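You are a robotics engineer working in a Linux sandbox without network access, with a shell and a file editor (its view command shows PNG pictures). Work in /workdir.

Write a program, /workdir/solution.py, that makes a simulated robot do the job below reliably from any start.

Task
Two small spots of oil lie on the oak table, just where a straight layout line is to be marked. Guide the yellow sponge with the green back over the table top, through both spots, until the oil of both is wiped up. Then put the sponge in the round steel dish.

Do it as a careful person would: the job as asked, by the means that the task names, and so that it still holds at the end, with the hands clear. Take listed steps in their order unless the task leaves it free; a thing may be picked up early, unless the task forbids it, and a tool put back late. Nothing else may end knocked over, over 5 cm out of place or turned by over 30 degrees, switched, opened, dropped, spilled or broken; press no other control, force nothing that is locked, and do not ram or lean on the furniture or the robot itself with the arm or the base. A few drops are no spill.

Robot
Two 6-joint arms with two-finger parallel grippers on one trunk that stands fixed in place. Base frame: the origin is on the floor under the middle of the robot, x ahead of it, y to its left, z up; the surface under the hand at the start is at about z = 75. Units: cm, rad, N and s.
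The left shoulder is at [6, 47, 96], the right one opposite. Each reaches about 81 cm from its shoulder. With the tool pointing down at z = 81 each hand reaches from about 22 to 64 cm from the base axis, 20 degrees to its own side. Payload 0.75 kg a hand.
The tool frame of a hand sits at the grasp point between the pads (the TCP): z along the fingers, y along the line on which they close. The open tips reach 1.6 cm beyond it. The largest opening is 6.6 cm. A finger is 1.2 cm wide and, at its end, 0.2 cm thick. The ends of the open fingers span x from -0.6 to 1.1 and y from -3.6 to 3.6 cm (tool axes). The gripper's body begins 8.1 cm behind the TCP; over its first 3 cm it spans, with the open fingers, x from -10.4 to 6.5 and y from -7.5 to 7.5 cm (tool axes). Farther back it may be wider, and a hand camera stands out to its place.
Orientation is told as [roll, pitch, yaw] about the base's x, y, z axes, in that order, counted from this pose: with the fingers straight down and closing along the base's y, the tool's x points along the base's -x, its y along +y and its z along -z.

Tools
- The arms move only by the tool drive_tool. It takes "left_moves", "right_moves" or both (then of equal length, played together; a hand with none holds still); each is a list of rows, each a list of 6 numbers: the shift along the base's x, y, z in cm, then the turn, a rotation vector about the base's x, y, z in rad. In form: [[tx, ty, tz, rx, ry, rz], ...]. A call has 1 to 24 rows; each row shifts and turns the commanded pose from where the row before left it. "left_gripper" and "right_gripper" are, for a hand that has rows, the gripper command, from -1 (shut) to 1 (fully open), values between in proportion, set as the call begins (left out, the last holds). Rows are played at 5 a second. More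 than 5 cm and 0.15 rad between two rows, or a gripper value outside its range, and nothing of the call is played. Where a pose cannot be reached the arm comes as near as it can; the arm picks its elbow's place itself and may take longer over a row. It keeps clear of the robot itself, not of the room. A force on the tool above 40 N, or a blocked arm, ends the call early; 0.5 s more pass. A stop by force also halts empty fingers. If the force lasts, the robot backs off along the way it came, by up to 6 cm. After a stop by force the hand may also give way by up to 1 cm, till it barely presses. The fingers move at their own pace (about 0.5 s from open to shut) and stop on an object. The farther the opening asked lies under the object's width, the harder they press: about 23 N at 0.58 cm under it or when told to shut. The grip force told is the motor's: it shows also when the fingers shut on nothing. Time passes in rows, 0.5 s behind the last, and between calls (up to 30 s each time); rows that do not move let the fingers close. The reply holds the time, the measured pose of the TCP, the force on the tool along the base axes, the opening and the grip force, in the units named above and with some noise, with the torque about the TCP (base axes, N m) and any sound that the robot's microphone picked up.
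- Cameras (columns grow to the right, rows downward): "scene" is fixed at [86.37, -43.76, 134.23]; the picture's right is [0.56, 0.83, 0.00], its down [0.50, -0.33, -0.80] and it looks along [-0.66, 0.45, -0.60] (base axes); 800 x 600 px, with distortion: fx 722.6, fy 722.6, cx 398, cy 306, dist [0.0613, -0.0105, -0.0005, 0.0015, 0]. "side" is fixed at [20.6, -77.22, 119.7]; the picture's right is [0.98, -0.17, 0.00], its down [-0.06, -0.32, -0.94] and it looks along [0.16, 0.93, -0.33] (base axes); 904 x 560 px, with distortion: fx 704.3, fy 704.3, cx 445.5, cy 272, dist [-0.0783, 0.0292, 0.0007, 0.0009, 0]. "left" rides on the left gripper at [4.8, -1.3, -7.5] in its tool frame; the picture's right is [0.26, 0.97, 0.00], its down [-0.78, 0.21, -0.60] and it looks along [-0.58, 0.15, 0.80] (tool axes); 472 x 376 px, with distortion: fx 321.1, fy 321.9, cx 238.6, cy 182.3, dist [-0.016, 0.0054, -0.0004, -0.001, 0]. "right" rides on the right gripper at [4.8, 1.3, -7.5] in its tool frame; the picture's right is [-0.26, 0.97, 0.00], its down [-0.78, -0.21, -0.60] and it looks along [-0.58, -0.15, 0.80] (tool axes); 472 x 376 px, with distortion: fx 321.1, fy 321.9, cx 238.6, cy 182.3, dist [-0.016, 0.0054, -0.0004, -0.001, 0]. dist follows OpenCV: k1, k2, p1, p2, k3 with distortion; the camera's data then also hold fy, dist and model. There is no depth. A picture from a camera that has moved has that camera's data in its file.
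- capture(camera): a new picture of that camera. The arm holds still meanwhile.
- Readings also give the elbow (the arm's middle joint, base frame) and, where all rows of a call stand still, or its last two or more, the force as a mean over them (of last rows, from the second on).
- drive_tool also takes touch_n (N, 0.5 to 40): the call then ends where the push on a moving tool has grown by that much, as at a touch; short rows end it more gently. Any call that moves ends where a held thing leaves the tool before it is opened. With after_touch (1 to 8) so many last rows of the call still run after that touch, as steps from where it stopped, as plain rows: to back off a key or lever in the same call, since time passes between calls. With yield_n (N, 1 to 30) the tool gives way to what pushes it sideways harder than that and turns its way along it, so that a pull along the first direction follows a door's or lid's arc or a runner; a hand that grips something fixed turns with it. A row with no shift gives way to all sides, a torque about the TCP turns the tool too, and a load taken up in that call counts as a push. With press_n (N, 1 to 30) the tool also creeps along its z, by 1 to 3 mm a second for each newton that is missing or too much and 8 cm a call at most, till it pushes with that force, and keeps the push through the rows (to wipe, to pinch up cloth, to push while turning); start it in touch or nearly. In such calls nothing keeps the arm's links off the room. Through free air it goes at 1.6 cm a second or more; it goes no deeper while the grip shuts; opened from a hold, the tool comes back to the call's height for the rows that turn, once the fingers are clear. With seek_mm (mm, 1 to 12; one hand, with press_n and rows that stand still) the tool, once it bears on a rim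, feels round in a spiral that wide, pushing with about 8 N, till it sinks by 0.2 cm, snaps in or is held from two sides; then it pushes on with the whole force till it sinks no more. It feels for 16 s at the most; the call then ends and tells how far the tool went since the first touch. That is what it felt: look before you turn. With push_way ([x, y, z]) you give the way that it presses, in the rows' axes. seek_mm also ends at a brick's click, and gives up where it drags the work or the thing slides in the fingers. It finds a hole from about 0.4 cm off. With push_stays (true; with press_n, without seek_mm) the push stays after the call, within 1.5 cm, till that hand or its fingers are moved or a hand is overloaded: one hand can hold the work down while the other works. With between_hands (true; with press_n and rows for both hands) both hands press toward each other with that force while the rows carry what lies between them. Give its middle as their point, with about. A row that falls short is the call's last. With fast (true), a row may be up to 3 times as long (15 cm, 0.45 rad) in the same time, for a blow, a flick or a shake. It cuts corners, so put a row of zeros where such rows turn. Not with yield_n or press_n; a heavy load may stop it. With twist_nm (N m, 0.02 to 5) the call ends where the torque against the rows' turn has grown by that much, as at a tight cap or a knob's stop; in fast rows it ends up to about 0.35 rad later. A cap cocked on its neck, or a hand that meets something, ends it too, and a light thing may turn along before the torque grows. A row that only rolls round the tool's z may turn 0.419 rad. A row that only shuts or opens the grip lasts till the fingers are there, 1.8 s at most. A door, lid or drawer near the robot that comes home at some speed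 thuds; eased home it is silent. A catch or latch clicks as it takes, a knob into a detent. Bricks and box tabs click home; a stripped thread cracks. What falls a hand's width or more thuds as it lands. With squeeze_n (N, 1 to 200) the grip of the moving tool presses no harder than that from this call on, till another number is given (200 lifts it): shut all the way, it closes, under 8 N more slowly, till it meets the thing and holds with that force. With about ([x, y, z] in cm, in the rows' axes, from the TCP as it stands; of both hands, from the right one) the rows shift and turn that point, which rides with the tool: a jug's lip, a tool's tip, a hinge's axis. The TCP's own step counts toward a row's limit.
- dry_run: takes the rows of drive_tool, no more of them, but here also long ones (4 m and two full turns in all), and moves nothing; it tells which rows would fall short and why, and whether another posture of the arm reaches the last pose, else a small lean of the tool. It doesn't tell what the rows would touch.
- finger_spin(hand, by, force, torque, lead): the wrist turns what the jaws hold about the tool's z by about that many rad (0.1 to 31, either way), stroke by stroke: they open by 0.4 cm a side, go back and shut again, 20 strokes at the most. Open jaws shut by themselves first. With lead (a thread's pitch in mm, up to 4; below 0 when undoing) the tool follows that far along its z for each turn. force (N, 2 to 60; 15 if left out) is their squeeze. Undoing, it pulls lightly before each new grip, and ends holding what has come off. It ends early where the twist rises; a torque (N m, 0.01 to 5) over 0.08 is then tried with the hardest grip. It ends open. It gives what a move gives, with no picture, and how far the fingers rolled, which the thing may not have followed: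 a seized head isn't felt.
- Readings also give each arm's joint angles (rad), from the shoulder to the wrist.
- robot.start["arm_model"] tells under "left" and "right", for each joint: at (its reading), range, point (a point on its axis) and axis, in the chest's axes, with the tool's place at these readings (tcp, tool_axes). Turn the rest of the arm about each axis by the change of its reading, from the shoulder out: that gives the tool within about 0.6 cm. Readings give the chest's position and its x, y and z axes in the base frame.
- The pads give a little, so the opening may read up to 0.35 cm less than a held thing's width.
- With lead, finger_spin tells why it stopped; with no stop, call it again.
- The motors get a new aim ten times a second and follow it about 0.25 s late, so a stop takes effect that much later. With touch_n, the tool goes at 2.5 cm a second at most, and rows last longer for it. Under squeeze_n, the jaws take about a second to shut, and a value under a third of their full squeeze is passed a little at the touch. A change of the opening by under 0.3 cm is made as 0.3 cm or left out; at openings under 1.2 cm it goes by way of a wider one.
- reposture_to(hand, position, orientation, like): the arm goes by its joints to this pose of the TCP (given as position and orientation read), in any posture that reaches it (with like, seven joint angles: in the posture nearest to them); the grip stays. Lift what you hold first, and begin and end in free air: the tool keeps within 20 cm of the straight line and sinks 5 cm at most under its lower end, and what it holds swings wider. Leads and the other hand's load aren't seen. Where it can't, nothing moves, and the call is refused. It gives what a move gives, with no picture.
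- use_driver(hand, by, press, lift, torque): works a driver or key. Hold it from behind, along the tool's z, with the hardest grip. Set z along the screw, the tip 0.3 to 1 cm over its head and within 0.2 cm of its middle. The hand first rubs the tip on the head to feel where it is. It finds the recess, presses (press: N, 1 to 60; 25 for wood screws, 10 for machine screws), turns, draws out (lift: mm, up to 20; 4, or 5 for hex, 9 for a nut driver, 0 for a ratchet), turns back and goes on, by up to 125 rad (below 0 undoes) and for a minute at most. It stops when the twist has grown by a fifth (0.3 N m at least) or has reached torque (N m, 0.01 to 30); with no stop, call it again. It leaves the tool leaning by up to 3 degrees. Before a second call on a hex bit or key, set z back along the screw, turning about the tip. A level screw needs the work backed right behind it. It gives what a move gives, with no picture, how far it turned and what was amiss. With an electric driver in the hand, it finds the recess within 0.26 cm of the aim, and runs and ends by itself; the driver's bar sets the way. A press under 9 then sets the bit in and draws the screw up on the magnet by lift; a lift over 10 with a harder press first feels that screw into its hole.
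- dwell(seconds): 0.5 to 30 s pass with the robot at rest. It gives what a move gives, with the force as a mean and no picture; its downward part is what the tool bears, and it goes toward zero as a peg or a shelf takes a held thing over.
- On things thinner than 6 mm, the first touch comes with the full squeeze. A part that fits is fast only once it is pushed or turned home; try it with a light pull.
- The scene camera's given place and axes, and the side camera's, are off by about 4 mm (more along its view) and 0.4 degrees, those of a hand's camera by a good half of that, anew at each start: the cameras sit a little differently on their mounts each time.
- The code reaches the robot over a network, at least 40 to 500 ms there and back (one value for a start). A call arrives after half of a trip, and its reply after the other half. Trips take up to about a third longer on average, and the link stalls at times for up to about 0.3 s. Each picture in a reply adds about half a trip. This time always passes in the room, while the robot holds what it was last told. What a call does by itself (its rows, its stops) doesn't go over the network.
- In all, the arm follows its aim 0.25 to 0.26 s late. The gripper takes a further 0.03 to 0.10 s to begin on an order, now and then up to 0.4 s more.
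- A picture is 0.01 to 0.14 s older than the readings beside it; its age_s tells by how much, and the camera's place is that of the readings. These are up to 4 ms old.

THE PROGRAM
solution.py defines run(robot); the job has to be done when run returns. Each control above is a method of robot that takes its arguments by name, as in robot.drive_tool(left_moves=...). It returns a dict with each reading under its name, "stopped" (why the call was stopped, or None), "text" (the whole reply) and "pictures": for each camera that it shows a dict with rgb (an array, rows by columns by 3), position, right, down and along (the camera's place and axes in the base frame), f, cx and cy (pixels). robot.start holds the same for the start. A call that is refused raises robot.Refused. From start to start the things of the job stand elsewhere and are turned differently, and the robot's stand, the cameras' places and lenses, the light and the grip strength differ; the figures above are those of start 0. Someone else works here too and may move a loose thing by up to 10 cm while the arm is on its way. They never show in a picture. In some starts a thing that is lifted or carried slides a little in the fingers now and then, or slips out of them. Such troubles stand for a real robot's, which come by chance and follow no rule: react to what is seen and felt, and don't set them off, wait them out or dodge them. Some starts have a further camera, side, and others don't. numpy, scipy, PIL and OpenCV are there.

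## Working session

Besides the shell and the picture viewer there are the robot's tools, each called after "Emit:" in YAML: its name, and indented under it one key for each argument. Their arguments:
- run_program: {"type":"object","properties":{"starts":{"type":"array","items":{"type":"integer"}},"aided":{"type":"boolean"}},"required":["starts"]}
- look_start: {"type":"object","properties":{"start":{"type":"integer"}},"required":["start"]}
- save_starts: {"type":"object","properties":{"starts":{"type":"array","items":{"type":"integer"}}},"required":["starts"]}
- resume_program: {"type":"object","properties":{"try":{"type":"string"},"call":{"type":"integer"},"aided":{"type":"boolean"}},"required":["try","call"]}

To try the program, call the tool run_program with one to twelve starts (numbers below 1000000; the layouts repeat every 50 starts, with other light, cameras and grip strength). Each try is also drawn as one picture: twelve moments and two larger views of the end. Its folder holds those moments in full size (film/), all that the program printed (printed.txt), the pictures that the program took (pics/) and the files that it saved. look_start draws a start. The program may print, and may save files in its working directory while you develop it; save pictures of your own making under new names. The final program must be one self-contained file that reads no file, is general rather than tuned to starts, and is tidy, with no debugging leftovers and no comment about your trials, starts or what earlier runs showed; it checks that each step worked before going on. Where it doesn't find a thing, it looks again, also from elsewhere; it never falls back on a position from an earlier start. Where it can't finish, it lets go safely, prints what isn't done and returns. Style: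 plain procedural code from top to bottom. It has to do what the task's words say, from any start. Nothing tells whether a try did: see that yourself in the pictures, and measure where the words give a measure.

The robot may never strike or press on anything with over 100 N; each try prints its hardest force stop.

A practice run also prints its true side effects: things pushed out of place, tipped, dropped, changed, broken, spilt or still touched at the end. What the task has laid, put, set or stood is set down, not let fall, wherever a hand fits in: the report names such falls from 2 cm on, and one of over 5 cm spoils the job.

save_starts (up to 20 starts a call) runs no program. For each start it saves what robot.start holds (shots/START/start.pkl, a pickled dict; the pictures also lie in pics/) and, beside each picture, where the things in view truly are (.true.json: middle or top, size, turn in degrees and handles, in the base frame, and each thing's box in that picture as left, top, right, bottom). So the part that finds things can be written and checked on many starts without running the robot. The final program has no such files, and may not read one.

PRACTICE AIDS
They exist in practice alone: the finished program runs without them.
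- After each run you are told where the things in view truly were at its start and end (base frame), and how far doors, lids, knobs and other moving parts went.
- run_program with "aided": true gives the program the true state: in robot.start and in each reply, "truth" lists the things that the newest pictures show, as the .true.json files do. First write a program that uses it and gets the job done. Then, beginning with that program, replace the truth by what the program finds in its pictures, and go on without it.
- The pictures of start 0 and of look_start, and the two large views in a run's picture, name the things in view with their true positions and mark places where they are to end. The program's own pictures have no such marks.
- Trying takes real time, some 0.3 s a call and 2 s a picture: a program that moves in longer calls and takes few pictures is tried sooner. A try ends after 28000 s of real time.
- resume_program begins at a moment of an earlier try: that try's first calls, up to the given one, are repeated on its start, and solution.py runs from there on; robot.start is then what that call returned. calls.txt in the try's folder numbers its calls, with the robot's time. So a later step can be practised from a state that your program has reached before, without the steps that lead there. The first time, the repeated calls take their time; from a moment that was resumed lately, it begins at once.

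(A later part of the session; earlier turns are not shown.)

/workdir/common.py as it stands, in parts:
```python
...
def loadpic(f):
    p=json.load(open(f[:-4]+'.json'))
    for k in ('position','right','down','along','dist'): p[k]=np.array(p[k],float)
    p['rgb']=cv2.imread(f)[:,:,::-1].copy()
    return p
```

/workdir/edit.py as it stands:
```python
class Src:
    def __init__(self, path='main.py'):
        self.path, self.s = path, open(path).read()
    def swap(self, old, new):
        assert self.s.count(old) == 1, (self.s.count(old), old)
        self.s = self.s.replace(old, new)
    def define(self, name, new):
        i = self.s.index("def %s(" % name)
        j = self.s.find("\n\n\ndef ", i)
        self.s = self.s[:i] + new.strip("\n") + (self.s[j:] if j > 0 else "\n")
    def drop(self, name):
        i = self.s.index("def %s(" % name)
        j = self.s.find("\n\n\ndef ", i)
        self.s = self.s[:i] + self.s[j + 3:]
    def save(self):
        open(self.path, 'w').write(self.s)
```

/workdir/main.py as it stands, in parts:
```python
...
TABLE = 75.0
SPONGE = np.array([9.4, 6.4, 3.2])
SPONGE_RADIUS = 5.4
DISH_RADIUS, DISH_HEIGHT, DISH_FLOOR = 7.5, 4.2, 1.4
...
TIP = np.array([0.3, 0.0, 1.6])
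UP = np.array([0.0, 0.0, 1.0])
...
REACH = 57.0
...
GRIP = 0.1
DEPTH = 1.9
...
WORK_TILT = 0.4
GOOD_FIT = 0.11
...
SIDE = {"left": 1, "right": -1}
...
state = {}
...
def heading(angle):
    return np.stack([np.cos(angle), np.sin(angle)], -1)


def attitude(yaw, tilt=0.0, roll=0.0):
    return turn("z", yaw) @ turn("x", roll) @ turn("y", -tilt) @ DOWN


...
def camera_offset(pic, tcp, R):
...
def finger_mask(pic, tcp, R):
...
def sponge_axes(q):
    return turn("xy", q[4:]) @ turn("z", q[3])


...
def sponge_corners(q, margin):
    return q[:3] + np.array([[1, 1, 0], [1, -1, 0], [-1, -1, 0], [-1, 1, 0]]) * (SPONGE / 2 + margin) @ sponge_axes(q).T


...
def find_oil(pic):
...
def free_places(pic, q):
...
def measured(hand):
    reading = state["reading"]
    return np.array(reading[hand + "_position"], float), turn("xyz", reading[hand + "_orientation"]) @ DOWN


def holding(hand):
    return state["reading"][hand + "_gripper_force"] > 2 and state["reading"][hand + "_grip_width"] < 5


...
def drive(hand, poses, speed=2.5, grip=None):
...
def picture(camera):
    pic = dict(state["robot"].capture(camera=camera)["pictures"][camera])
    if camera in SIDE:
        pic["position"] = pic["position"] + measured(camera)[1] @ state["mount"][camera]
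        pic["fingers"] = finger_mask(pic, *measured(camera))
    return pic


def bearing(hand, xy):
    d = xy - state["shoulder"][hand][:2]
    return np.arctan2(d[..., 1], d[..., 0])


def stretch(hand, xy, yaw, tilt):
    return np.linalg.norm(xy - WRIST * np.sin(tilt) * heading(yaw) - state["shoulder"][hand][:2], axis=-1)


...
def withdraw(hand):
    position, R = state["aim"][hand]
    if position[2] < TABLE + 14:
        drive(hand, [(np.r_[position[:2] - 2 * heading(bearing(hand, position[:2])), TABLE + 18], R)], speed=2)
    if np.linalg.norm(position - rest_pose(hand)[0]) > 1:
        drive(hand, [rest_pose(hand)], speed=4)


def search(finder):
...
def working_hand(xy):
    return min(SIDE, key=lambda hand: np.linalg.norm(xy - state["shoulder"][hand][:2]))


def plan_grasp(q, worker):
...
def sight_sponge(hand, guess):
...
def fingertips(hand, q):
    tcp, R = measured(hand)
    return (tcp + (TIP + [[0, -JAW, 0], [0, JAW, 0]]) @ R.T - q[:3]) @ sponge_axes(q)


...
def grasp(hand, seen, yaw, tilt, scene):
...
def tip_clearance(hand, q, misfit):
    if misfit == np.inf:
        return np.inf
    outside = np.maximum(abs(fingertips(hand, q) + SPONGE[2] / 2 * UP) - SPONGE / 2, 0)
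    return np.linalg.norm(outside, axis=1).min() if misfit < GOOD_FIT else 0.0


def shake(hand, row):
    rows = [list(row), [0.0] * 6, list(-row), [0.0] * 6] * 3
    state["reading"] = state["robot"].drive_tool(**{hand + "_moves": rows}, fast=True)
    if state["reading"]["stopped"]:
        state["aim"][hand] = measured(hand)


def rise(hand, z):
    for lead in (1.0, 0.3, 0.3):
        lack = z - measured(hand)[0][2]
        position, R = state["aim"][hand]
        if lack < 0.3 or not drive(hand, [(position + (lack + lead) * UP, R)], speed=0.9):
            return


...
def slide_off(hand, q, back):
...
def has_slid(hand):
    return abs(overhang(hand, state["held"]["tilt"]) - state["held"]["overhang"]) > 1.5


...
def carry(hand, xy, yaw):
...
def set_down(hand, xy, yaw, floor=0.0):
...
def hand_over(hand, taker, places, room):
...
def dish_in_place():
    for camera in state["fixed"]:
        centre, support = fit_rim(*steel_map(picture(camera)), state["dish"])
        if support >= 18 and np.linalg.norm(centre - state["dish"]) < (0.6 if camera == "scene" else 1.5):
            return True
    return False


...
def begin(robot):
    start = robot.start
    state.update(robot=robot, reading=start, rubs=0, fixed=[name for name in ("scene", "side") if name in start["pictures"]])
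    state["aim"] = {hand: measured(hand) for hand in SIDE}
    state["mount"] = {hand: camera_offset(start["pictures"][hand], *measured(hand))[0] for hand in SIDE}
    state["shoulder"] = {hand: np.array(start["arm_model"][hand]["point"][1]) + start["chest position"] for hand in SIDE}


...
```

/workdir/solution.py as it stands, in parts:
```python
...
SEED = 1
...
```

View /workdir/view/m.png

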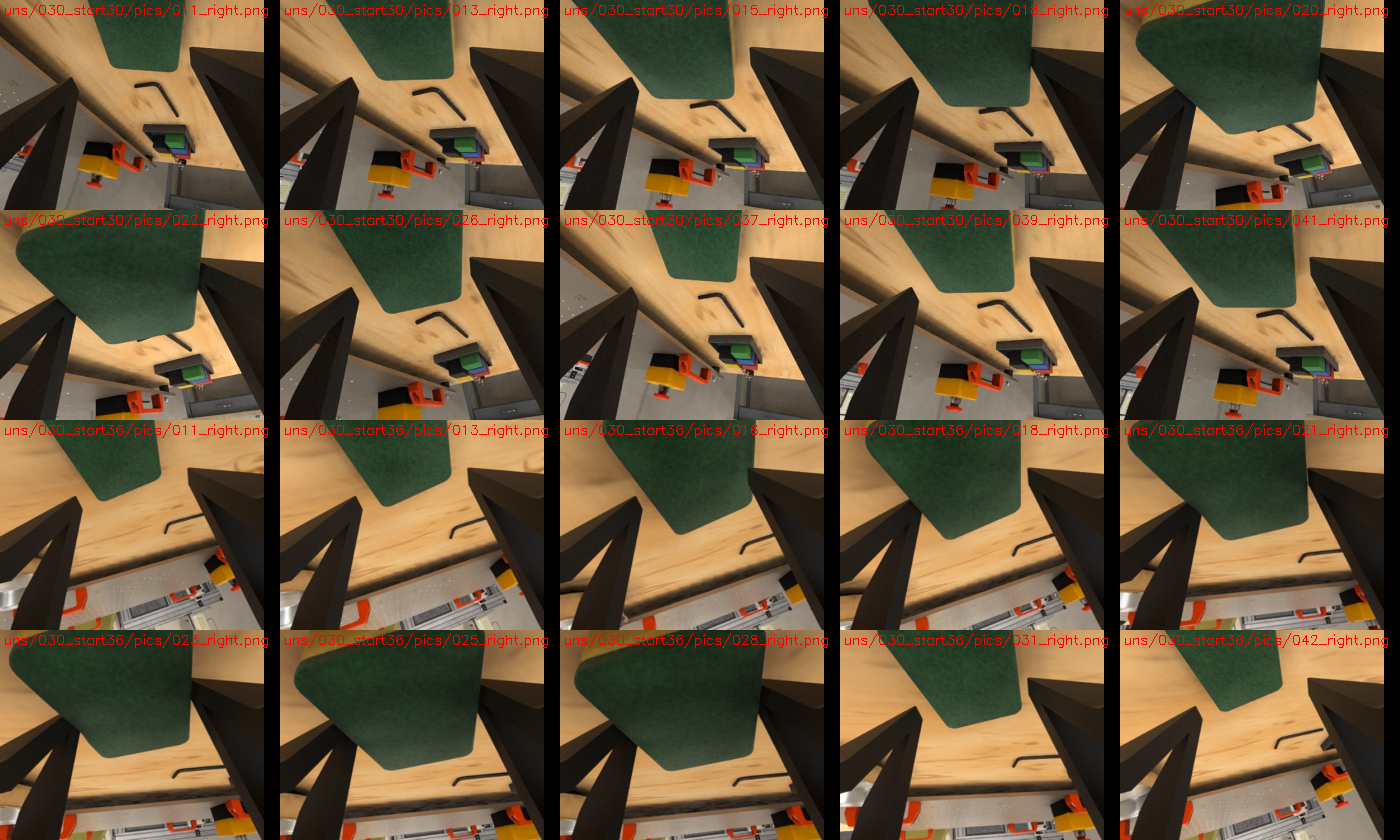

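```bash
cd /workdir && grep -A1 -B1 "sight" runs/028_start30/log.txt | head -14 | cut -c1-150; echo; grep "sight" runs/028_start36/log.txt | head -8 | cut -c1-150; cat > t_sight.py <<'EOF'
import sys, glob, numpy as np
from common import loadpic
import main as M
np.set_printoptions(precision=2, suppress=True, linewidth=200)
run, hand, n = sys.argv[1], sys.argv[2], int(sys.argv[3])
files = sorted(glob.glob(f"runs/{run}/pics/*_{hand}.png"))
s = M.SIDE[hand]
A = np.array([[0.26 * s, 0.97, 0], [-0.78, 0.21 * s, -0.60], [-0.58, 0.15 * s, 0.80]])
def pose(p):
    B = np.array([p["right"], p["down"], p["along"]])
    U, _, Vt = np.linalg.svd(B.T @ A); R = U @ Vt
    return p["position"] - R @ [4.8, -1.3 * s, -7.5], R
p0 = loadpic(files[0]); mount = M.camera_offset(p0, *pose(p0))[0]
q = None
for f in files[1:n + 1]:
    p = loadpic(f); tcp, R = pose(p)
    p["position"] = p["position"] + R @ mount; p["fingers"] = M.finger_mask(p, tcp, R)
    M.picture = lambda c: p; M.measured = lambda h: (tcp, R)
    al = np.cross(R[:, 1], M.UP)
    q, m = M.sight_sponge(hand, np.r_[tcp[:2], 78.2, np.arctan2(al[1], al[0]), 0, 0] if q is None else q)
    print(f[-13:-4], q[:3], np.degrees(q[3:]).round(1), "%.2f" % m, *M.fingertips(hand, q))
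EOF
python3 t_sight.py 030_start30 right 13; python3 t_sight.py 030_start36 right 9
```

```text
   r t 12.0 p [40.   2.9 84.6] err [-0.3 -0.5 -0.2] F [-9.3, -15.2, 2.9] w 6.6 0.0
   sight [40.9  4.  78.3] [68.5  3.1  3.7] misfit 0.02 tips [-0.5 -2.6  5.7] [-1.2  3.7  3.8]
   r t 14.3 p [40.   4.3 82.2] err [-0.2 -0.6 -0.2] F [-8.5, -16.1, 4.7] w 6.6 0.0
   sight [41.1  3.8 78.2] [68.6  3.4  3.8] misfit 0.02 tips [ 0.5 -2.1  3.2] [0.5 4.3 1.5]
   r t 16.9 p [40.2  4.4 80.2] err [-0.3 -0.2 -0. ] F [-7.0, -7.4, 3.9] w 6.6 0.1
   sight [41.3  3.7 78.2] [68.3  3.3  3.7] misfit 0.02 tips [ 0.6 -2.2  1.1] [ 0.6  4.2 -0.5]
   r t 19.4 p [41.2  3.8 80. ] err [-0.5 -0.2 -0.1] F [-9.6, -11.5, 5.0] w 6.6 0.0
   sight [41.4  3.8 78.3] [68.4  3.1  3.6] misfit 0.02 tips [ 0.3 -3.3  0.9] [ 0.3  3.1 -0.6]
   r t 22.5 p [41.8  3.6 78.8] err [-0.5 -0.2 -0.1] F [-14.1, -16.3, 3.8] w 6.6 0.0
   sight [41.8  3.9 78.7] [69.4  2.9  3.8] misfit 0.09 tips [-0.  -3.4 -1.5] [ 0.1  3.2 -1.5]
   r t 24.5 p [41.8  3.7 78.9] err [-0.4 -0.2  0. ] F [-11.4, -13.1, 4.2] w 3.8 6.1
--
   r t 112.8 p [ 47.2 -15.   80.2] err [-0.3 -0.1  0.3] F [-0.9, -1.1, 4.6] w 6.58 0.1
   sight [ 47.5 -14.9  79.9] [39.5  3.8  2. ] misfit 0.04 tips [ 0.1 -3.2 -1.3] [ 0.2  3.4 -1.3]

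   sight [30.6  9.2 78.5] [19.1  0.7  2.2] misfit 0.01 tips [-0.6 -3.3  3.7] [-0.6  3.2  5.1]
   sight [30.7  9.2 78.6] [19.1  0.9  2. ] misfit 0.01 tips [ 0.6 -3.8  1.9] [0.6 2.6 3.5]
   sight [30.6  9.2 78.6] [19.2  1.3  1.2] misfit 0.02 tips [ 0.5 -3.9 -0.5] [0.6 2.5 1.1]
   sight [30.8  9.2 78.6] [19.1  1.   2.2] misfit 0.05 tips [ 0.1 -3.3 -0.7] [0.1 3.2 0.8]
   sight [30.7  9.4 78.5] [21.7  1.   2.9] misfit 0.08 tips [ 0.5 -3.2 -1. ] [ 0.7  3.4 -0.9]
   sight [30.6  9.7 78.5] [22.3  1.3  3.2] misfit 0.10 tips [ 0.4 -3.2 -1.3] [ 0.4  3.4 -1.4]
   sight [30.6  9.7 78.5] [21.6  1.5  3.6] misfit 0.11 tips [ 0.1 -3.2 -2.3] [ 0.   3.4 -2.3]
   sight [51.7 -7.  79.8] [41.1  1.   1.3] misfit 0.02 tips [ 0.1 -3.3 -2.3] [ 0.1  3.3 -2.2]
011_right [41.04  4.   78.28] [68.5  3.1  3.7] 0.01 [-0.59 -2.52  5.72] [-1.3   3.74  3.75]
013_right [41.17  3.88 78.2 ] [68.7  3.4  3.7] 0.02 [ 0.5  -2.11  3.2 ] [0.5  4.29 1.58]
015_right [41.35  3.74 78.22] [68.3  3.3  3.8] 0.02 [ 0.65 -2.21  1.24] [ 0.63  4.19 -0.38]
018_right [41.52  3.78 78.35] [68.9  3.3  3.7] 0.02 [ 0.11 -3.23  0.84] [ 0.13  3.19 -0.68]
020_right [41.95  4.01 78.71] [68.8  2.9  3.7] 0.11 [-0.24 -3.35 -1.58] [-0.22  3.25 -1.57]
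022_right [41.98  4.03 78.71] [68.7  2.8  3.9] 0.10 [-0.24 -3.36 -1.58] [-0.23  3.24 -1.57]
026_right [41.49  4.01 78.75] [66.3  3.3  3.5] 0.01 [-0.3  -3.43  1.51] [-0.54  3.16  1.64]
037_right [41.12  3.8  78.23] [66.1  3.3  3.7] 0.01 [-0.58 -2.33  5.68] [-1.27  3.93  3.7 ]
039_right [41.27  3.69 78.18] [66.1  3.3  3.6] 0.01 [ 0.37 -2.16  3.02] [0.34 4.24 1.43]
041_right [41.4   3.58 78.21] [66.   3.3  3.7] 0.02 [ 0.7  -2.36  1.3 ] [ 0.68  4.04 -0.29]
044_right [41.55  3.6  78.31] [66.8  3.2  3.5] 0.02 [ 0.11 -3.25  0.94] [ 0.2   3.16 -0.6 ]
046_right [42.    3.78 78.68] [67.6  3.   3.9] 0.10 [-0.25 -3.35 -1.53] [-0.14  3.25 -1.56]
049_right [42.53  4.04 78.19] [68.4  7.4  3.5] 0.86 [-0.6  -2.98 -0.76] [-0.41  3.62 -0.93]
011_right [30.62  9.16 78.41] [19.1  0.8  2.1] 0.01 [-0.59 -3.3   3.73] [-0.64  3.16  5.08]
013_right [30.67  9.14 78.48] [19.1  1.   1.9] 0.01 [ 0.6  -3.81  2.06] [0.62 2.59 3.68]
016_right [30.66  9.1  78.52] [19.2  1.5  1.3] 0.03 [ 0.33 -4.07 -0.73] [0.42 2.35 0.79]
018_right [30.77  9.24 78.5 ] [18.8  1.   2.1] 0.05 [ 0.18 -3.2  -0.77] [0.09 3.22 0.77]
021_right [30.6   9.44 78.39] [21.4  1.   2.7] 0.07 [ 0.45 -3.14 -0.85] [ 0.75  3.45 -0.83]
023_right [30.68  9.59 78.42] [21.8  1.5  3.3] 0.08 [ 0.34 -3.15 -1.4 ] [ 0.38  3.45 -1.51]
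025_right [30.67  9.68 78.39] [20.8  1.3  3.5] 0.12 [ 0.09 -3.21 -2.24] [-0.03  3.39 -2.24]
028_right [30.65  9.65 78.4 ] [20.7  1.8  3.7] 0.10 [ 0.14 -3.23 -2.25] [ 0.01  3.37 -2.32]
031_right [30.41  9.13 78.45] [24.7  0.8  2.3] 0.02 [-0.17 -3.15  1.77] [0.17 3.44 1.67]
```

```bash
cd /workdir && python3 - <<'EOF'
import glob, re, numpy as np
for pat in ("02[789]", "0[01]*", "02[0-6]"):
    m = []
    for f in glob.glob(f"runs/{pat}_start*/log.txt"):
        m += [float(x) for x in re.findall(r"misfit (\S+)", open(f).read())]
    m = np.array(m)
    if len(m): print(pat, len(m), np.histogram(m, [0, .03, .05, .07, .09, .11, .13, .15, .2, .3, .5, 1, np.inf])[0])
m = []
for f in glob.glob("runs/0[12]*_start*/printed.txt"):
    m += [float(x) for x in re.findall(r" m(\d+\.\d+)\]", open(f).read())]
print(np.unique(m, return_counts=True))
EOF
python3 t_sight.py 030_start29 right 60 | sed -n '8,60p' | cut -c1-110
```

```text
02[789] 505 [312 127  44  12   9   1   0   0   0   0   0   0]
0[01]* 330 [189  86  32  13   1   2   0   1   1   1   2   2]
(array([1.00e-02, 2.00e-02, 3.00e-02, 4.00e-02, 5.00e-02, 6.00e-02,
       7.00e-02, 1.00e-01, 2.00e-01, 3.00e-01, 4.00e-01, 5.00e-01,
       6.00e-01, 7.00e-01, 8.00e-01, 9.00e-01, 1.00e+00, 1.10e+00,
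       1.20e+00, 1.30e+00, 1.40e+00, 1.50e+00, 1.60e+00, 1.70e+00,
       1.90e+00, 2.00e+00, 2.10e+00, 2.30e+00, 2.40e+00, 2.60e+00,
       2.70e+00, 2.80e+00, 3.60e+00, 3.80e+00, 4.00e+00, 4.10e+00,
       4.20e+00, 5.50e+00, 8.70e+00, 8.90e+00, 9.00e+00, 9.70e+00,
       9.90e+00, 1.15e+01]), array([14, 15, 13, 33, 16,  4,  2,  7, 25, 15, 17, 10,  8,  9, 11, 17,  7,
        4,  8,  4,  1,  1,  1,  1,  1,  1,  1,  1,  2,  1,  2,  1,  1,  1,
        2,  1,  1,  1,  1,  1,  1,  1,  1,  1]))
029_right [39.16  3.87 77.69] [ 8.6  0.1 -4.9] 0.88 [-0.27 -2.96 -1.46] [ 0.01  3.63 -1.57]
033_right [ 52.98 -14.83  83.65] [37.7  3.3 -2.1] 2.81 [-0.27 -2.93 -1.03] [ 0.01  3.66 -1.24]
036_right [ 51.98 -13.21  80.82] [ 38.  -27.6 -12.2] 0.06 [-0.27 -5.09 -0.79] [-0.49  0.69  2.38]
056_right [ 51.99 -12.29  79.82] [21.  -9.3 -4.6] 0.02 [ 0.23 -3.28  4.01] [0.62 2.71 6.75]
058_right [ 51.93 -12.24  79.87] [21.  -9.8 -4.1] 0.02 [ 0.75 -4.35  2.04] [0.68 2.04 3.7 ]
061_right [ 51.91 -12.13  79.89] [21.2 -9.6 -4. ] 0.02 [-0.1  -3.77 -1.15] [-0.1   2.66  0.33]
063_right [ 51.93 -11.88  79.87] [23.3 -8.9 -4.3] 0.02 [ 0.27 -3.23 -0.77] [0.49 3.19 0.74]
066_right [ 51.83 -11.76  79.65] [24.7 -1.6 -0.7] 0.04 [ 0.26 -3.26 -0.55] [ 0.48  3.27 -1.45]
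068_right [ 51.83 -11.73  79.64] [24.7 -1.7 -0.7] 0.03 [ 0.27 -3.27 -0.54] [ 0.5   3.27 -1.44]
072_right [ 51.9  -11.89  81.13] [ 19.5 -15.8   6.2] 0.03 [-0.05 -3.31  0.05] [-0.26  3.29  0.25]
074_right [ 52.05 -11.86  79.64] [40.5 -2.  -0.6] 0.01 [-0.73 -3.08  4.64] [1.23 3.16 3.75]
085_right [ 52.1  -11.84  79.7 ] [40.3 -2.5 -0.5] 0.01 [ 0.33 -2.64  6.15] [0.51 3.85 4.97]
087_right [ 52.1  -11.77  79.67] [40.6 -2.  -0.8] 0.02 [ 0.64 -2.32  3.58] [0.7  4.09 2.  ]
090_right [ 52.08 -11.64  79.66] [40.6 -2.  -0.7] 0.02 [ 0.35 -2.58  0.98] [ 0.33  3.82 -0.6 ]
092_right [ 52.16 -11.85  79.64] [39.7 -1.9 -0.8] 0.02 [ 0.4  -3.24  0.9 ] [ 0.27  3.16 -0.69]
094_right [ 52.2  -12.02  79.56] [37.9 -1.2 -1.1] 0.02 [ 0.38 -3.41 -0.85] [ 0.21  3.19 -0.86]
097_right [ 52.36 -11.98  79.59] [35.8 -1.5 -1.1] 0.03 [ 0.67 -3.41 -1.58] [ 0.43  3.18 -1.57]
100_right [ 53.85 -11.51  78.57] [38.2  1.6 -5.6] 1.03 [-0.83 -2.89 -0.48] [-0.78  3.71 -0.43]
104_right [47.99 -7.78 82.09] [ 63.6  11.5 -17.4] 0.98 [-0.12 -3.09  0.16] [2.26 3.06 0.35]
107_right [49.94 -8.92 80.84] [49.9 23.2 29.4] 0.37 [0.17 0.64 2.13] [ 0.25  5.77 -2.03]
126_right [50.59 -9.41 80.55] [51.5 15.4 20.8] 0.03 [-0.1   0.5   5.73] [-0.1   5.62  1.57]
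128_right [50.28 -9.51 80.48] [52.6 16.8 20.6] 0.02 [ 0.66 -2.75  1.27] [ 0.85  3.63 -0.41]
130_right [50.32 -9.7  80.42] [52.3 15.2 19.5] 0.02 [ 0.78 -3.28  1.19] [ 0.74  3.19 -0.13]
133_right [50.35 -9.86 80.36] [52.7 13.  16.5] 0.03 [ 0.1  -3.24 -0.2 ] [ 0.22  3.26 -1.32]
135_right [50.52 -9.71 80.25] [55.4 12.2 16. ] 0.05 [ 0.12 -3.18 -0.22] [ 0.47  3.41 -0.21]
137_right [50.55 -9.82 80.17] [52.5 11.2 13. ] 0.03 [ 0.4  -3.26 -1.91] [ 0.16  3.33 -1.57]
139_right [50.54 -9.8  80.16] [52.6 11.  12.8] 0.03 [ 0.42 -3.25 -1.92] [ 0.2   3.33 -1.54]
143_right [50.21 -9.63 83.53] [50.   9.1 11.7] 0.04 [ 0.22 -3.24 -1.98] [-0.23  3.3  -1.27]
145_right [51.4  -8.46 86.73] [63.1 39.1  8.9] 0.05 [-3.86 -4.33 -2.51] [-2.82  2.09 -3.63]
147_right [51.42 -8.59 87.  ] [62.5 41.2  7.7] 0.03 [-4.02 -4.34 -2.57] [-3.    2.08 -3.73]
150_right [51.44 -8.83 87.29] [62.  45.3  6.9] 0.03 [-4.16 -4.37 -2.57] [-3.2   2.01 -3.94]
```

View /workdir/runs/030_start37/film.png

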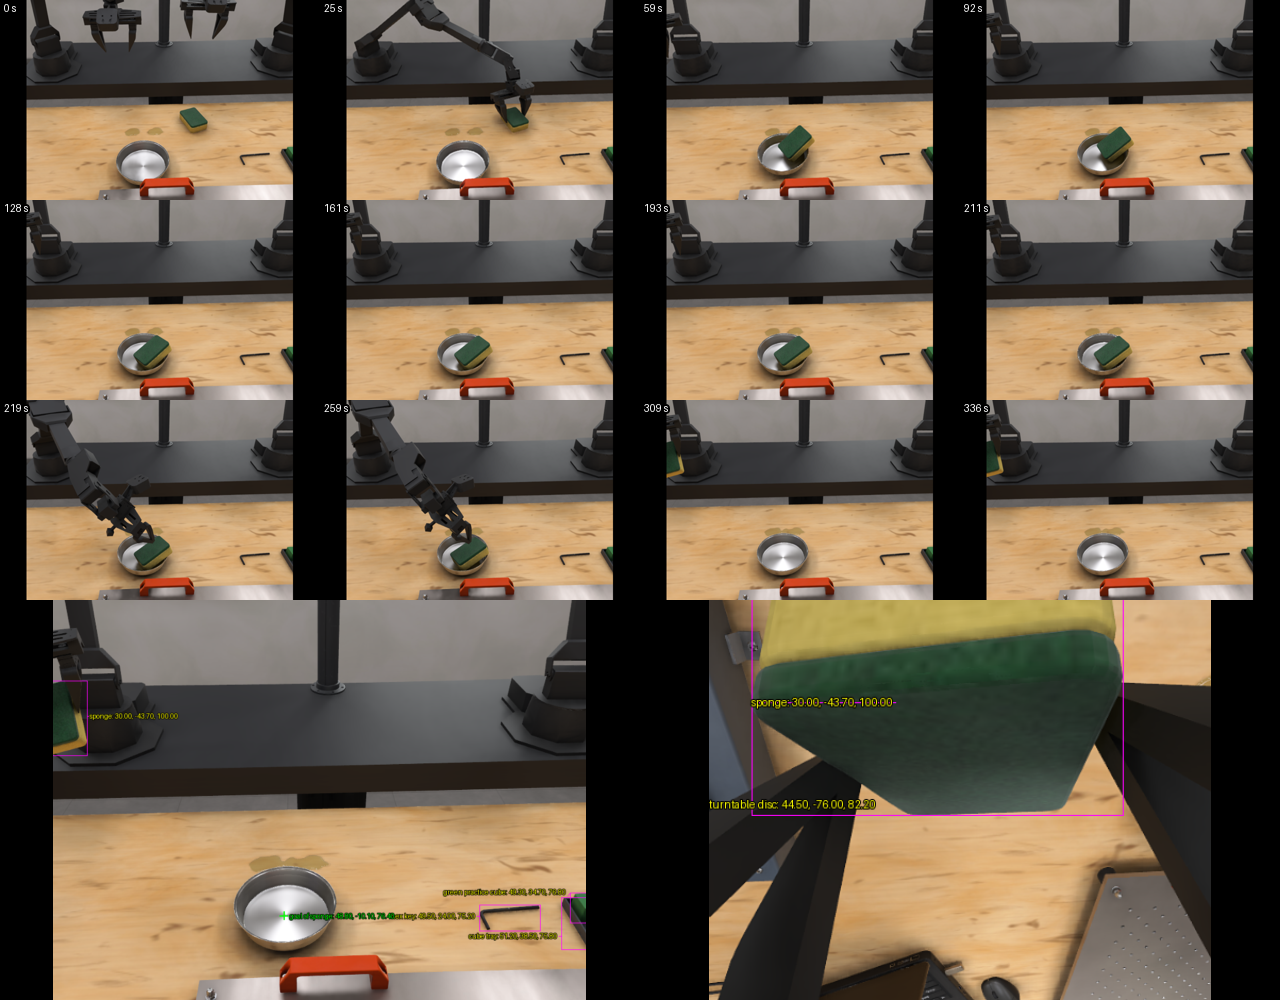

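```bash
cd /workdir && cat > e.py <<'EOF'
from edit import Src
s = Src()
s.swap("GOOD_FIT = 0.11", "GOOD_FIT = 0.17")
s.swap("GOOD_FIT / 2", "GOOD_FIT / 3")
s.define("push_off_rim", '''
def push_off_rim(seen):
    hand = working_hand(seen[:2])
    yaw, rim = bearing(hand, seen[:2]), TABLE + DISH_HEIGHT
    R = attitude(yaw, WORK_TILT)
    drive(hand, [(np.r_[seen[:2] - 6 * heading(yaw), rim + 10], R)], speed=4, grip=1)
    q, misfit = sight_sponge(hand, np.r_[seen[:2], rim + 2, seen[3], 0, 0])
    corners, normal = sponge_corners(q, 0), sponge_axes(q)[:, 2]
    on_rim = misfit < GOOD_FIT and corners[:, 2].max() > rim + 2
    if on_rim:
        middle = (q[:3] - SPONGE[2] / 2 * normal)[:2]
        distance = np.linalg.norm(state["dish"] - middle)
        way, travel = (state["dish"] - middle) / distance, distance + 0.5
        if distance > DISH_RADIUS - 2 and normal[:2] @ way < -0.2:
            way, travel = -way, DISH_RADIUS + SPONGE_RADIUS + 2 - distance
        behind = np.min((np.vstack([corners, corners - SPONGE[2] * normal])[:, :2] - middle) @ way)
        start, end = middle + (behind - 1.5) * way, middle + (travel - 4) * way
        poses = [(np.r_[xy, rim + height] - R @ TIP, R) for xy, height in ((start, 8), (start, 1), (end, 1), (end - way, 8))]
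        if drive(hand, poses[:1], grip=-1):
            drive(hand, poses[1:], speed=0.8)
    withdraw(hand)
    return on_rim
''')
s.define("let_go", '''
def let_go(hand):
    was_holding = holding(hand)
    drive(hand, [], grip=1)
    tcp, R = measured(hand)
    along = np.cross(R[:, 1], UP)
    q, misfit = sight_sponge(hand, np.r_[tcp + 0.3 * UP, np.arctan2(along[1], along[0]), 0, 0])
    if tip_clearance(hand, q, misfit) > 0.6:
        return True
    depths = -fingertips(hand, q)[:, 2] if misfit < GOOD_FIT else np.full(2, DEPTH)
    if misfit < GOOD_FIT and (was_holding or depths.min() > 1.2):
        q = slide_off(hand, q, -along)
    for attempt in range(3):
        if attempt:
            drive(hand, [], grip=GRIP)
            drive(hand, [], grip=1)
        for row in (np.r_[0, 0, 0, 0.4 * UP], np.r_[0, 0, 0, 0.4 * UP], np.r_[0, 0, 0, 0.3 * along], np.r_[3 * R[:, 1], 0, 0, 0]):
            rise(hand, tcp[2] + depths.mean() + 1.4)
            q, misfit = sight_sponge(hand, q)
            if tip_clearance(hand, q, misfit) > 0.6:
                return True
            shake(hand, row)
    return False
''')
s.define("put_in_dish", '''
def put_in_dish(hand, waiting):
    for attempt in range(3):
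        dish = search(find_dish) if carry(hand, waiting, bearing(hand, waiting)) else None
        if dish is None:
            return False
        unmoved = attempt > 0 and np.linalg.norm(dish - state["dish"]) < 0.6
        state["dish"], yaw = dish, bearing(hand, dish)
        place = dish + 0.7 * heading(yaw)
        if hand != working_hand(dish) and stretch(hand, place, yaw, state["held"]["tilt"]) > REACH + 2:
            return False
        if not carry(hand, place, yaw) or has_slid(hand):
            return False
        if dish_in_place() or unmoved:
            return set_down(hand, place, yaw, DISH_FLOOR)
    return False
''')
s.save()
EOF
python3 e.py
cat > exp6.py <<'EOF'


np.set_printoptions(precision=1, suppress=True, linewidth=200)
_sight = sight_sponge
last = []


def sight_sponge(hand, guess):
    last[:] = _sight(hand, guess)
    return tuple(last)


def true_places():
    r = state["robot"].capture(camera="scene")
    t = {t["name"]: t for t in r["truth"]}
    s = t.get("sponge"); d = t.get("steel parts dish")
    d = d or t.get("parts dish")
    return (np.r_[s["centre"][:2], s["top_z"]] if s else np.zeros(3)), (np.array(d.get("centre", d.get("top"))[:2]) if d else np.zeros(2))


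def run(robot):
    begin(robot)
    rng = np.random.default_rng(int(abs(robot.start["right_position"][0]) * 1000) + SEED)
    for hand in SIDE:
        withdraw(hand)
    state["oil"] = find_oil(robot.start["pictures"]["scene"])
    drops = fails = 0
    for k in range(14):
        state["dish"] = search(find_dish)
        q = None if state["dish"] is None else search(find_sponge)
        s, d = true_places()
        if k: print("now", s - np.r_[d, 0], "dish", d, end=" ")
        if q is None or fails == 2:
            print("lost" if q is None else "fails"); return
        if np.linalg.norm(q[:2] - state["dish"]) < DISH_RADIUS + SPONGE_RADIUS + 3:
            pushed = push_off_rim(q)
            print("PUSH" if pushed else "flat", last[0][:2] - state["dish"], "top %.1f" % sponge_corners(last[0], 0)[:, 2].max(), np.degrees(last[0][4:]).round(), "m%.2f" % last[1], end=" ")
            if pushed:
                continue
        if drops == 3:
            return
        pic = picture("scene")
        places, room = free_places(pic, q)
        hand, yaw, tilt = plan_grasp(q, "right")
        ok = grasp(hand, q, yaw, tilt, pic)
        fails = 0 if ok else fails + 1
        print(hand[0], ok, end=" ")
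        if ok and hand == "right" and tilt > 0:
            a, r = rng.uniform(1.5, 5.2), rng.uniform(3, 9)
            place = state["dish"] + r * heading(a)
            carry(hand, place, bearing(hand, place))
            print("\nDROP", end=" ")
            drive(hand, [], grip=1)
            drops += 1
        elif ok:
            hand_over(hand, "right", places, room)
        if not let_go(hand):
            print("STUCK"); return
        withdraw(hand)
EOF
(cat main.py; echo "SEED = 1"; cat exp6.py) > solution.py; python3 -c "import solution"
```

```text
(no output)
```

Emit:
run_program:
  starts: [29,30,36,37,39,4]
  aided: true

```text
start 29: the program ran to its end; ended at 247 s after 158 calls; force stops 0; side effects: parts dish was pushed out of place; picture: runs/031_start29/film.png
truly, at the start (base frame, cm): sponge middle [38.6, 3.8, 76.6]; parts dish top [51.5, -10.8, 76.4], turned -85.0 degrees; steel parts dish middle [51.5, -10.8, 77.1], turned -85.0 degrees; hex key middle [49.5, 24.0, 75.2], turned -86.0 degrees; green practice cube middle [49.3, 34.7, 76.8], turned -88.0 degrees; turntable power switch middle [30.2, -65.0, 82.3], turned to 0.0 degrees (shut 0.0, open 60.0); blue practice cube middle [49.3, 38.5, 76.8], turned -90.0 degrees; black practice cube middle [53.1, 38.5, 76.8], turned -89.0 degrees; cube tray middle [51.2, 38.5, 75.8], turned -90.0 degrees
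truly, at the end (base frame, cm): sponge middle [52.6, -18.7, 79.4]; parts dish top [52.7, -21.4, 76.4], turned -81.0 degrees; turntable power switch middle [30.2, -65.0, 82.3], turned to 0.0 degrees (shut 0.0, open 60.0); red practice cube middle [49.3, 42.3, 76.8], turned -92.0 degrees; blue practice cube middle [49.3, 38.5, 76.8], turned -90.0 degrees; green practice cube middle [49.3, 34.7, 76.8], turned -88.0 degrees; turntable mode switch middle [30.2, -70.5, 82.3], turned to 0.0 degrees (shut 0.0, open 60.0); yellow practice cube middle [53.1, 42.3, 76.8], turned -91.0 degrees; cube tray middle [51.2, 38.5, 75.8], turned -90.0 degrees; black practice cube middle [53.1, 38.5, 76.8], turned -89.0 degrees; thumb screw middle [52.5, 49.8, 76.4], turned -90.0 degrees; thumb screw middle [52.5, 53.4, 76.4], turned -90.0 degrees; thumb screw middle [52.5, 57.0, 76.4], turned -90.0 degrees; turntable speed switch middle [30.2, -76.0, 82.3], turned to 0.0 degrees (shut 0.0, open 60.0); hex key middle [49.5, 24.0, 75.2], turned -86.0 degrees; turntable disc middle [44.5, -76.0, 82.2], turned to 0.0 degrees (shut 0.0, open 360.0)
truly, parts that move: turntable power switch turns from 0 (shut) to 60 (open) degrees: 0 at the start, 0 to 0 on the way, 0 at the end; yellow box stop release knob turns from 0 (shut) to 40 (open) degrees: -0 at the start, -0 to -0 on the way, -0 at the end; yellow box stop button slides from 0 (shut) to 5 (open) mm: -0 at the start, -0 to -0 on the way, -0 at the end; turntable mode switch turns from 0 (shut) to 60 (open) degrees: 0 at the start, 0 to 0 on the way, 0 at the end; turntable speed switch turns from 0 (shut) to 60 (open) degrees: 0 at the start, 0 to 0 on the way, 0 at the end; turntable disc turns from 0 (shut) to 360 (open) degrees: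 0 at the start, 0 to 0 on the way, 0 at the end; mouse wheel turns from 0 (shut) to 360 (open) degrees: -0 at the start, -0 to -0 on the way, -0 at the end
r True 
DROP now [ 0.6 -2.6 82.4] dish [ 51.5 -10.8] PUSH [ 0.5 -2.8] top 82.5 [-24.  -7.] m0.02 now [ 0.1 -0.9 79.6] dish [ 51.5 -10.8] flat [-0.  -1.7] top 79.7 [-2. -1.] m0.02 r True 
DROP now [-0.2  2.9 82.4] dish [ 51.5 -10.8] PUSH [-0.4  1.8] top 82.6 [18. -5.] m0.02 now [-0.3  2.9 82.4] dish [ 52.  -14.2] PUSH [-0.5  1.9] top 82.6 [18. -5.] m0.04 now [-0.4  3.  82.4] dish [ 52.7 -17.6] PUSH [-0.5  1.9] top 82.6 [18. -4.] m0.02 now [ 0.   0.1 79.6] dish [ 52.7 -17.6] flat [-0.1 -0.6] top 79.7 [-2. -1.] m0.02 r True 
DROP now [ 0.2  4.2 84.3] dish [ 52.7 -17.6] PUSH [0.2 2.8] top 84.5 [34.  0.] m0.12 now [-0.1  2.7 82.3] dish [ 52.7 -21.4] lost

start 30: the program ran to its end; ended at 128 s after 97 calls; force stops 0; side effects: sponge was laid on the spill, not wiped over it; picture: runs/031_start30/film.png
truly, at the start (base frame, cm): sponge middle [41.1, 4.2, 76.6]; parts dish top [47.0, -15.0, 76.4], turned -90.0 degrees; steel parts dish middle [47.0, -15.0, 77.1], turned -90.0 degrees; hex key middle [44.5, 19.0, 75.2], turned -86.0 degrees; green practice cube middle [44.3, 29.7, 76.8], turned -88.0 degrees; blue practice cube middle [44.3, 33.5, 76.8], turned -90.0 degrees
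truly, at the end (base frame, cm): sponge middle [46.0, -14.8, 78.0]; parts dish top [47.0, -15.0, 76.4], turned -90.0 degrees; red practice cube middle [44.3, 37.3, 76.8], turned -92.0 degrees; blue practice cube middle [44.3, 33.5, 76.8], turned -90.0 degrees; yellow practice cube middle [48.1, 37.3, 76.8], turned -91.0 degrees; turntable power switch middle [25.2, -70.0, 82.3], turned to 0.0 degrees (shut 0.0, open 60.0); green practice cube middle [44.3, 29.7, 76.8], turned -88.0 degrees; black practice cube middle [48.1, 33.5, 76.8], turned -89.0 degrees; cube tray middle [46.2, 33.5, 75.8], turned -90.0 degrees; turntable mode switch middle [25.2, -75.5, 82.3], turned to 0.0 degrees (shut 0.0, open 60.0); yellow box stop release knob middle [63.5, 34.7, 87.4], turned to -0.0 degrees (shut 0.0, open 40.0); hex key middle [44.5, 19.0, 75.2], turned -86.0 degrees; yellow stop box middle [63.5, 35.4, 82.3], turned -90.0 degrees; turntable speed switch middle [25.2, -81.0, 82.3], turned to 0.0 degrees (shut 0.0, open 60.0); steel parts dish middle [47.0, -15.0, 77.1], turned -90.0 degrees; turntable disc middle [39.5, -81.0, 82.2], turned to 0.0 degrees (shut 0.0, open 360.0)
truly, parts that move: yellow box stop release knob turns from 0 (shut) to 40 (open) degrees: -0 at the start, -0 to -0 on the way, -0 at the end; turntable power switch turns from 0 (shut) to 60 (open) degrees: 0 at the start, 0 to 0 on the way, 0 at the end; turntable mode switch turns from 0 (shut) to 60 (open) degrees: 0 at the start, 0 to 0 on the way, 0 at the end; turntable speed switch turns from 0 (shut) to 60 (open) degrees: 0 at the start, 0 to 0 on the way, 0 at the end; turntable disc turns from 0 (shut) to 360 (open) degrees: 0 at the start, 0 to 0 on the way, 0 at the end; yellow box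 stop button slides from 0 (shut) to 5 (open) mm: -0 at the start, -0 to -0 on the way, -0 at the end
r True 
DROP now [-1.4  2.8 82.8] dish [ 47. -15.] PUSH [-1.   1.3] top 83.2 [34. 17.] m0.14 now [-0.3  0.9 79.6] dish [ 47. -15.] flat [0.2 1.2] top 80.1 [4. 2.] m0.03 r False now [-1.   0.8 79.6] dish [ 47. -15.] flat [-0.6  1.1] top 80.1 [4. 2.] m0.03 r False now [-1.   0.2 79.6] dish [ 47. -15.] fails

start 36: the program ran to its end; ended at 140 s after 96 calls; force stops 0; side effects: sponge was laid on the spill, not wiped over it; sponge was let fall 4 cm into its place; picture: runs/031_start36/film.png
truly, at the start (base frame, cm): sponge middle [30.7, 9.2, 76.6]; parts dish top [51.3, -7.4, 76.4], turned 94.0 degrees; steel parts dish middle [51.3, -7.4, 77.1], turned 94.0 degrees; hex key middle [49.5, 24.0, 75.2], turned -86.0 degrees; green practice cube middle [49.3, 34.7, 76.8], turned -88.0 degrees; blue practice cube middle [49.3, 38.5, 76.8], turned -90.0 degrees; black practice cube middle [53.1, 38.5, 76.8], turned -89.0 degrees; cube tray middle [51.2, 38.5, 75.8], turned -90.0 degrees; red practice cube middle [49.3, 42.3, 76.8], turned -92.0 degrees; turntable power switch middle [30.2, -65.0, 82.3], turned to 0.0 degrees (shut 0.0, open 60.0)
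truly, at the end (base frame, cm): sponge middle [46.9, -15.2, 79.7]; parts dish top [51.3, -7.4, 76.4], turned 94.0 degrees; turntable power switch middle [30.2, -65.0, 82.3], turned to 0.0 degrees (shut 0.0, open 60.0); red practice cube middle [49.3, 42.3, 76.8], turned -92.0 degrees; blue practice cube middle [49.3, 38.5, 76.8], turned -90.0 degrees; green practice cube middle [49.3, 34.7, 76.8], turned -88.0 degrees; turntable mode switch middle [30.2, -70.5, 82.3], turned to 0.0 degrees (shut 0.0, open 60.0); yellow practice cube middle [53.1, 42.3, 76.8], turned -91.0 degrees; cube tray middle [51.2, 38.5, 75.8], turned -90.0 degrees; black practice cube middle [53.1, 38.5, 76.8], turned -89.0 degrees; turntable speed switch middle [30.2, -76.0, 82.3], turned to 0.0 degrees (shut 0.0, open 60.0); hex key middle [49.5, 24.0, 75.2], turned -86.0 degrees; turntable disc middle [44.5, -76.0, 82.2], turned to 0.0 degrees (shut 0.0, open 360.0); yellow stop box middle [68.5, 40.4, 82.3], turned -90.0 degrees
truly, parts that move: turntable power switch turns from 0 (shut) to 60 (open) degrees: 0 at the start, 0 to 0 on the way, 0 at the end; yellow box stop release knob turns from 0 (shut) to 40 (open) degrees: -0 at the start, -0 to -0 on the way, -0 at the end; turntable mode switch turns from 0 (shut) to 60 (open) degrees: 0 at the start, 0 to 0 on the way, 0 at the end; turntable speed switch turns from 0 (shut) to 60 (open) degrees: 0 at the start, 0 to 0 on the way, 0 at the end; turntable disc turns from 0 (shut) to 360 (open) degrees: 0 at the start, 0 to 0 on the way, 0 at the end; yellow box stop button slides from 0 (shut) to 5 (open) mm: -0 at the start, -0 to -0 on the way, -0 at the end
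r True 
DROP now [-4.4 -7.8 84.3] dish [51.3 -7.4] flat [-5.1 -9.1] top 84.8 [ 44. -37.] m0.44 r False now [-4.4 -7.8 84.3] dish [51.3 -7.4] flat [-5.1 -9.1] top 84.8 [ 45. -37.] m0.44 r False now [-4.4 -7.8 84.3] dish [51.3 -7.4] fails

start 37: the program ran to its end; ended at 186 s after 132 calls; force stops 0; side effects: parts dish was pushed out of place; sponge was laid on the spill, not wiped over it; picture: runs/031_start37/film.png
truly, at the start (base frame, cm): sponge middle [32.2, 7.5, 76.6]; parts dish top [52.0, -10.0, 76.4], turned -90.0 degrees; steel parts dish middle [52.0, -10.0, 77.1], turned -90.0 degrees; hex key middle [49.5, 24.0, 75.2], turned -86.0 degrees; green practice cube middle [49.3, 34.7, 76.8], turned -88.0 degrees
truly, at the end (base frame, cm): sponge middle [53.2, -24.6, 78.0]; parts dish top [54.1, -24.8, 76.4], turned -93.0 degrees; turntable power switch middle [30.2, -65.0, 82.3], turned to 0.0 degrees (shut 0.0, open 60.0); red practice cube middle [49.3, 42.3, 76.8], turned -92.0 degrees; blue practice cube middle [49.3, 38.5, 76.8], turned -90.0 degrees; green practice cube middle [49.3, 34.7, 76.8], turned -88.0 degrees; turntable mode switch middle [30.2, -70.5, 82.3], turned to 0.0 degrees (shut 0.0, open 60.0); yellow practice cube middle [53.1, 42.3, 76.8], turned -91.0 degrees; cube tray middle [51.2, 38.5, 75.8], turned -90.0 degrees; turntable speed switch middle [30.2, -76.0, 82.3], turned to 0.0 degrees (shut 0.0, open 60.0); hex key middle [49.5, 24.0, 75.2], turned -86.0 degrees; steel parts dish middle [54.1, -24.8, 77.1], turned -93.0 degrees; turntable disc middle [44.5, -76.0, 82.2], turned to 0.0 degrees (shut 0.0, open 360.0); yellow box stop release knob middle [68.5, 39.7, 87.4], turned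 to -0.0 degrees (shut 0.0, open 40.0); turntable reset button middle [30.2, -81.5, 81.7], slid to -0.0 (shut 0.0, open 0.3); yellow stop box middle [68.5, 40.4, 82.3], turned -90.0 degrees
truly, parts that move: yellow box stop release knob turns from 0 (shut) to 40 (open) degrees: -0 at the start, -0 to -0 on the way, -0 at the end; turntable power switch turns from 0 (shut) to 60 (open) degrees: 0 at the start, 0 to 0 on the way, 0 at the end; turntable mode switch turns from 0 (shut) to 60 (open) degrees: 0 at the start, 0 to 0 on the way, 0 at the end; turntable speed switch turns from 0 (shut) to 60 (open) degrees: 0 at the start, 0 to 0 on the way, 0 at the end; turntable disc turns from 0 (shut) to 360 (open) degrees: 0 at the start, 0 to 0 on the way, 0 at the end; turntable reset button slides from 0 (shut) to 3 (open) mm: -0 at the start, -0 to -0 on the way, -0 at the end; yellow box stop button slides from 0 (shut) to 5 (open) mm: -0 at the start, -0 to -0 on the way, -0 at the end; mouse wheel turns from 0 (shut) to 360 (open) degrees: -0 at the start, -0 to -0 on the way, -0 at the end
r True 
DROP now [-3.2  5.5 82.4] dish [ 52. -10.] PUSH [-3.1  6.7] top 83.7 [ 0. -4.] m0.04 now [-1.1  2.8 82.5] dish [ 53.8 -14.9] PUSH [-0.6  3.1] top 83.3 [18. -2.] m0.04 now [-0.9  1.9 82. ] dish [ 53.7 -20.2] PUSH [-0.2  2.1] top 82.7 [16.  4.] m0.05 now [-0.9  2.  82.1] dish [ 54.1 -24.8] PUSH [-0.2  2. ] top 82.6 [15.  5.] m0.06 now [-0.7 -0.4 79.6] dish [ 54.1 -24.8] flat [-0.4 -0.1] top 80.3 [-2. -4.] m0.03 r False now [-0.8 -0.3 79.6] dish [ 54.1 -24.8] flat [-0.5 -0. ] top 80.3 [-2. -3.] m0.03 r False now [-0.9  0.2 79.6] dish [ 54.1 -24.8] fails

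start 39: the program ran to its end; ended at 86 s after 57 calls; force stops 0; side effects: sponge was laid on the spill, not wiped over it; picture: runs/031_start39/film.png
truly, at the start (base frame, cm): sponge middle [38.8, 7.3, 76.6]; parts dish top [56.3, -19.3, 76.4], turned -97.0 degrees; steel parts dish middle [56.3, -19.3, 77.1], turned -97.0 degrees; hex key middle [54.5, 24.0, 75.2], turned -86.0 degrees
truly, at the end (base frame, cm): sponge middle [55.9, -19.4, 79.5]; parts dish top [55.0, -16.4, 76.4], turned -99.0 degrees; turntable power switch middle [35.2, -65.0, 82.3], turned to 0.0 degrees (shut 0.0, open 60.0); turntable mode switch middle [35.2, -70.5, 82.3], turned to 0.0 degrees (shut 0.0, open 60.0); red practice cube middle [54.3, 42.3, 76.8], turned -92.0 degrees; blue practice cube middle [54.3, 38.5, 76.8], turned -90.0 degrees; green practice cube middle [54.3, 34.7, 76.8], turned -88.0 degrees; turntable speed switch middle [35.2, -76.0, 82.3], turned to 0.0 degrees (shut 0.0, open 60.0); cube tray middle [56.2, 38.5, 75.8], turned -90.0 degrees; yellow practice cube middle [58.1, 42.3, 76.8], turned -91.0 degrees; black practice cube middle [58.1, 38.5, 76.8], turned -89.0 degrees; thumb screw middle [57.5, 57.0, 76.4], turned -90.0 degrees; hex key middle [54.5, 24.0, 75.2], turned -86.0 degrees; turntable disc middle [49.5, -76.0, 82.2], turned to 0.0 degrees (shut 0.0, open 360.0)
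truly, parts that move: turntable power switch turns from 0 (shut) to 60 (open) degrees: 0 at the start, 0 to 0 on the way, 0 at the end; turntable mode switch turns from 0 (shut) to 60 (open) degrees: 0 at the start, 0 to 0 on the way, 0 at the end; turntable speed switch turns from 0 (shut) to 60 (open) degrees: 0 at the start, 0 to 0 on the way, 0 at the end; turntable disc turns from 0 (shut) to 360 (open) degrees: 0 at the start, 0 to 0 on the way, 0 at the end; laptop power key slides from 0 (shut) to 1 (open) mm: -0 at the start, -0 to -0 on the way, -0 at the end; mouse wheel turns from 0 (shut) to 360 (open) degrees: -0 at the start, -0 to -0 on the way, -0 at the end; laptop enter key slides from 0 (shut) to 1 (open) mm: -0 at the start, -0 to -0 on the way, -0 at the end; laptop lid turns from 0 (shut) to 113 (open) degrees: 113.1 at the start, 113.1 to 113.1 on the way, 113.1 at the end
r True 
DROP now [ 2.7 -6.7 82.4] dish [ 56.3 -19.3] PUSH [ 3.2 -6.2] top 82.8 [ 0. -1.] m0.04 now [ 0.9 -3.  82.7] dish [ 55.  -16.4] lost

start 4: the program ran to its end; ended at 258 s after 180 calls; force stops 0; side effects: none; picture: runs/031_start4/film.png
truly, at the start (base frame, cm): sponge middle [36.7, 1.9, 76.6]; parts dish top [46.3, -16.9, 76.4], turned -178.0 degrees; hex key middle [44.5, 19.0, 75.2], turned -86.0 degrees; steel parts dish middle [46.3, -16.9, 77.1], turned -178.0 degrees; green practice cube middle [44.3, 29.7, 76.8], turned -88.0 degrees; blue practice cube middle [44.3, 33.5, 76.8], turned -90.0 degrees; black practice cube middle [48.1, 33.5, 76.8], turned -89.0 degrees; cube tray middle [46.2, 33.5, 75.8], turned -90.0 degrees; red practice cube middle [44.3, 37.3, 76.8], turned -92.0 degrees; yellow practice cube middle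 [48.1, 37.3, 76.8], turned -91.0 degrees
truly, at the end (base frame, cm): sponge middle [45.6, -15.9, 78.0]; parts dish top [46.3, -16.9, 76.4], turned -178.0 degrees; red practice cube middle [44.3, 37.3, 76.8], turned -92.0 degrees; blue practice cube middle [44.3, 33.5, 76.8], turned -90.0 degrees; thumb screw middle [47.5, 44.8, 76.4], turned -90.0 degrees; thumb screw middle [47.5, 48.4, 76.4], turned -90.0 degrees; yellow practice cube middle [48.1, 37.3, 76.8], turned -91.0 degrees; thumb screw middle [47.5, 52.0, 76.4], turned -90.0 degrees; green practice cube middle [44.3, 29.7, 76.8], turned -88.0 degrees; black practice cube middle [48.1, 33.5, 76.8], turned -89.0 degrees; cube tray middle [46.2, 33.5, 75.8], turned -90.0 degrees; hex key middle [44.5, 19.0, 75.2], turned -86.0 degrees; yellow stop box middle [63.5, 35.4, 82.3], turned -90.0 degrees; steel parts dish middle [46.3, -16.9, 77.1], turned -178.0 degrees
truly, parts that move: yellow box stop release knob turns from 0 (shut) to 40 (open) degrees: -0 at the start, -0 to -0 on the way, -0 at the end; yellow box stop button slides from 0 (shut) to 5 (open) mm: -0 at the start, -0 to -0 on the way, -0 at the end
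r True 
DROP now [-4.7 -9.  83.4] dish [ 46.3 -16.9] PUSH [ -5.3 -10. ] top 83.1 [ 32. -16.] m0.07 now [ -6.6 -13.7  78.2] dish [ 46.3 -16.9] flat [ -7.2 -13.6] top 78.1 [4. 3.] m0.01 r True now [-16.4  19.4  78.2] dish [ 46.3 -16.9] r True 
DROP now [-0.9  3.1 82.6] dish [ 46.3 -16.9] PUSH [-1.1  2.1] top 82.5 [23.  2.] m0.03 now [-0.2  0.6 79.6] dish [ 46.3 -16.9] flat [-0.7  0.3] top 79.6 [2. 3.] m0.02 r True 
DROP now [-0.9  1.8 82. ] dish [ 46.3 -16.9] PUSH [-1.  1.] top 81.9 [20.  7.] m0.03 now [-0.7  1.  79.6] dish [ 46.3 -16.9] flat [-1.1  0.8] top 79.7 [2. 4.] m0.01
```

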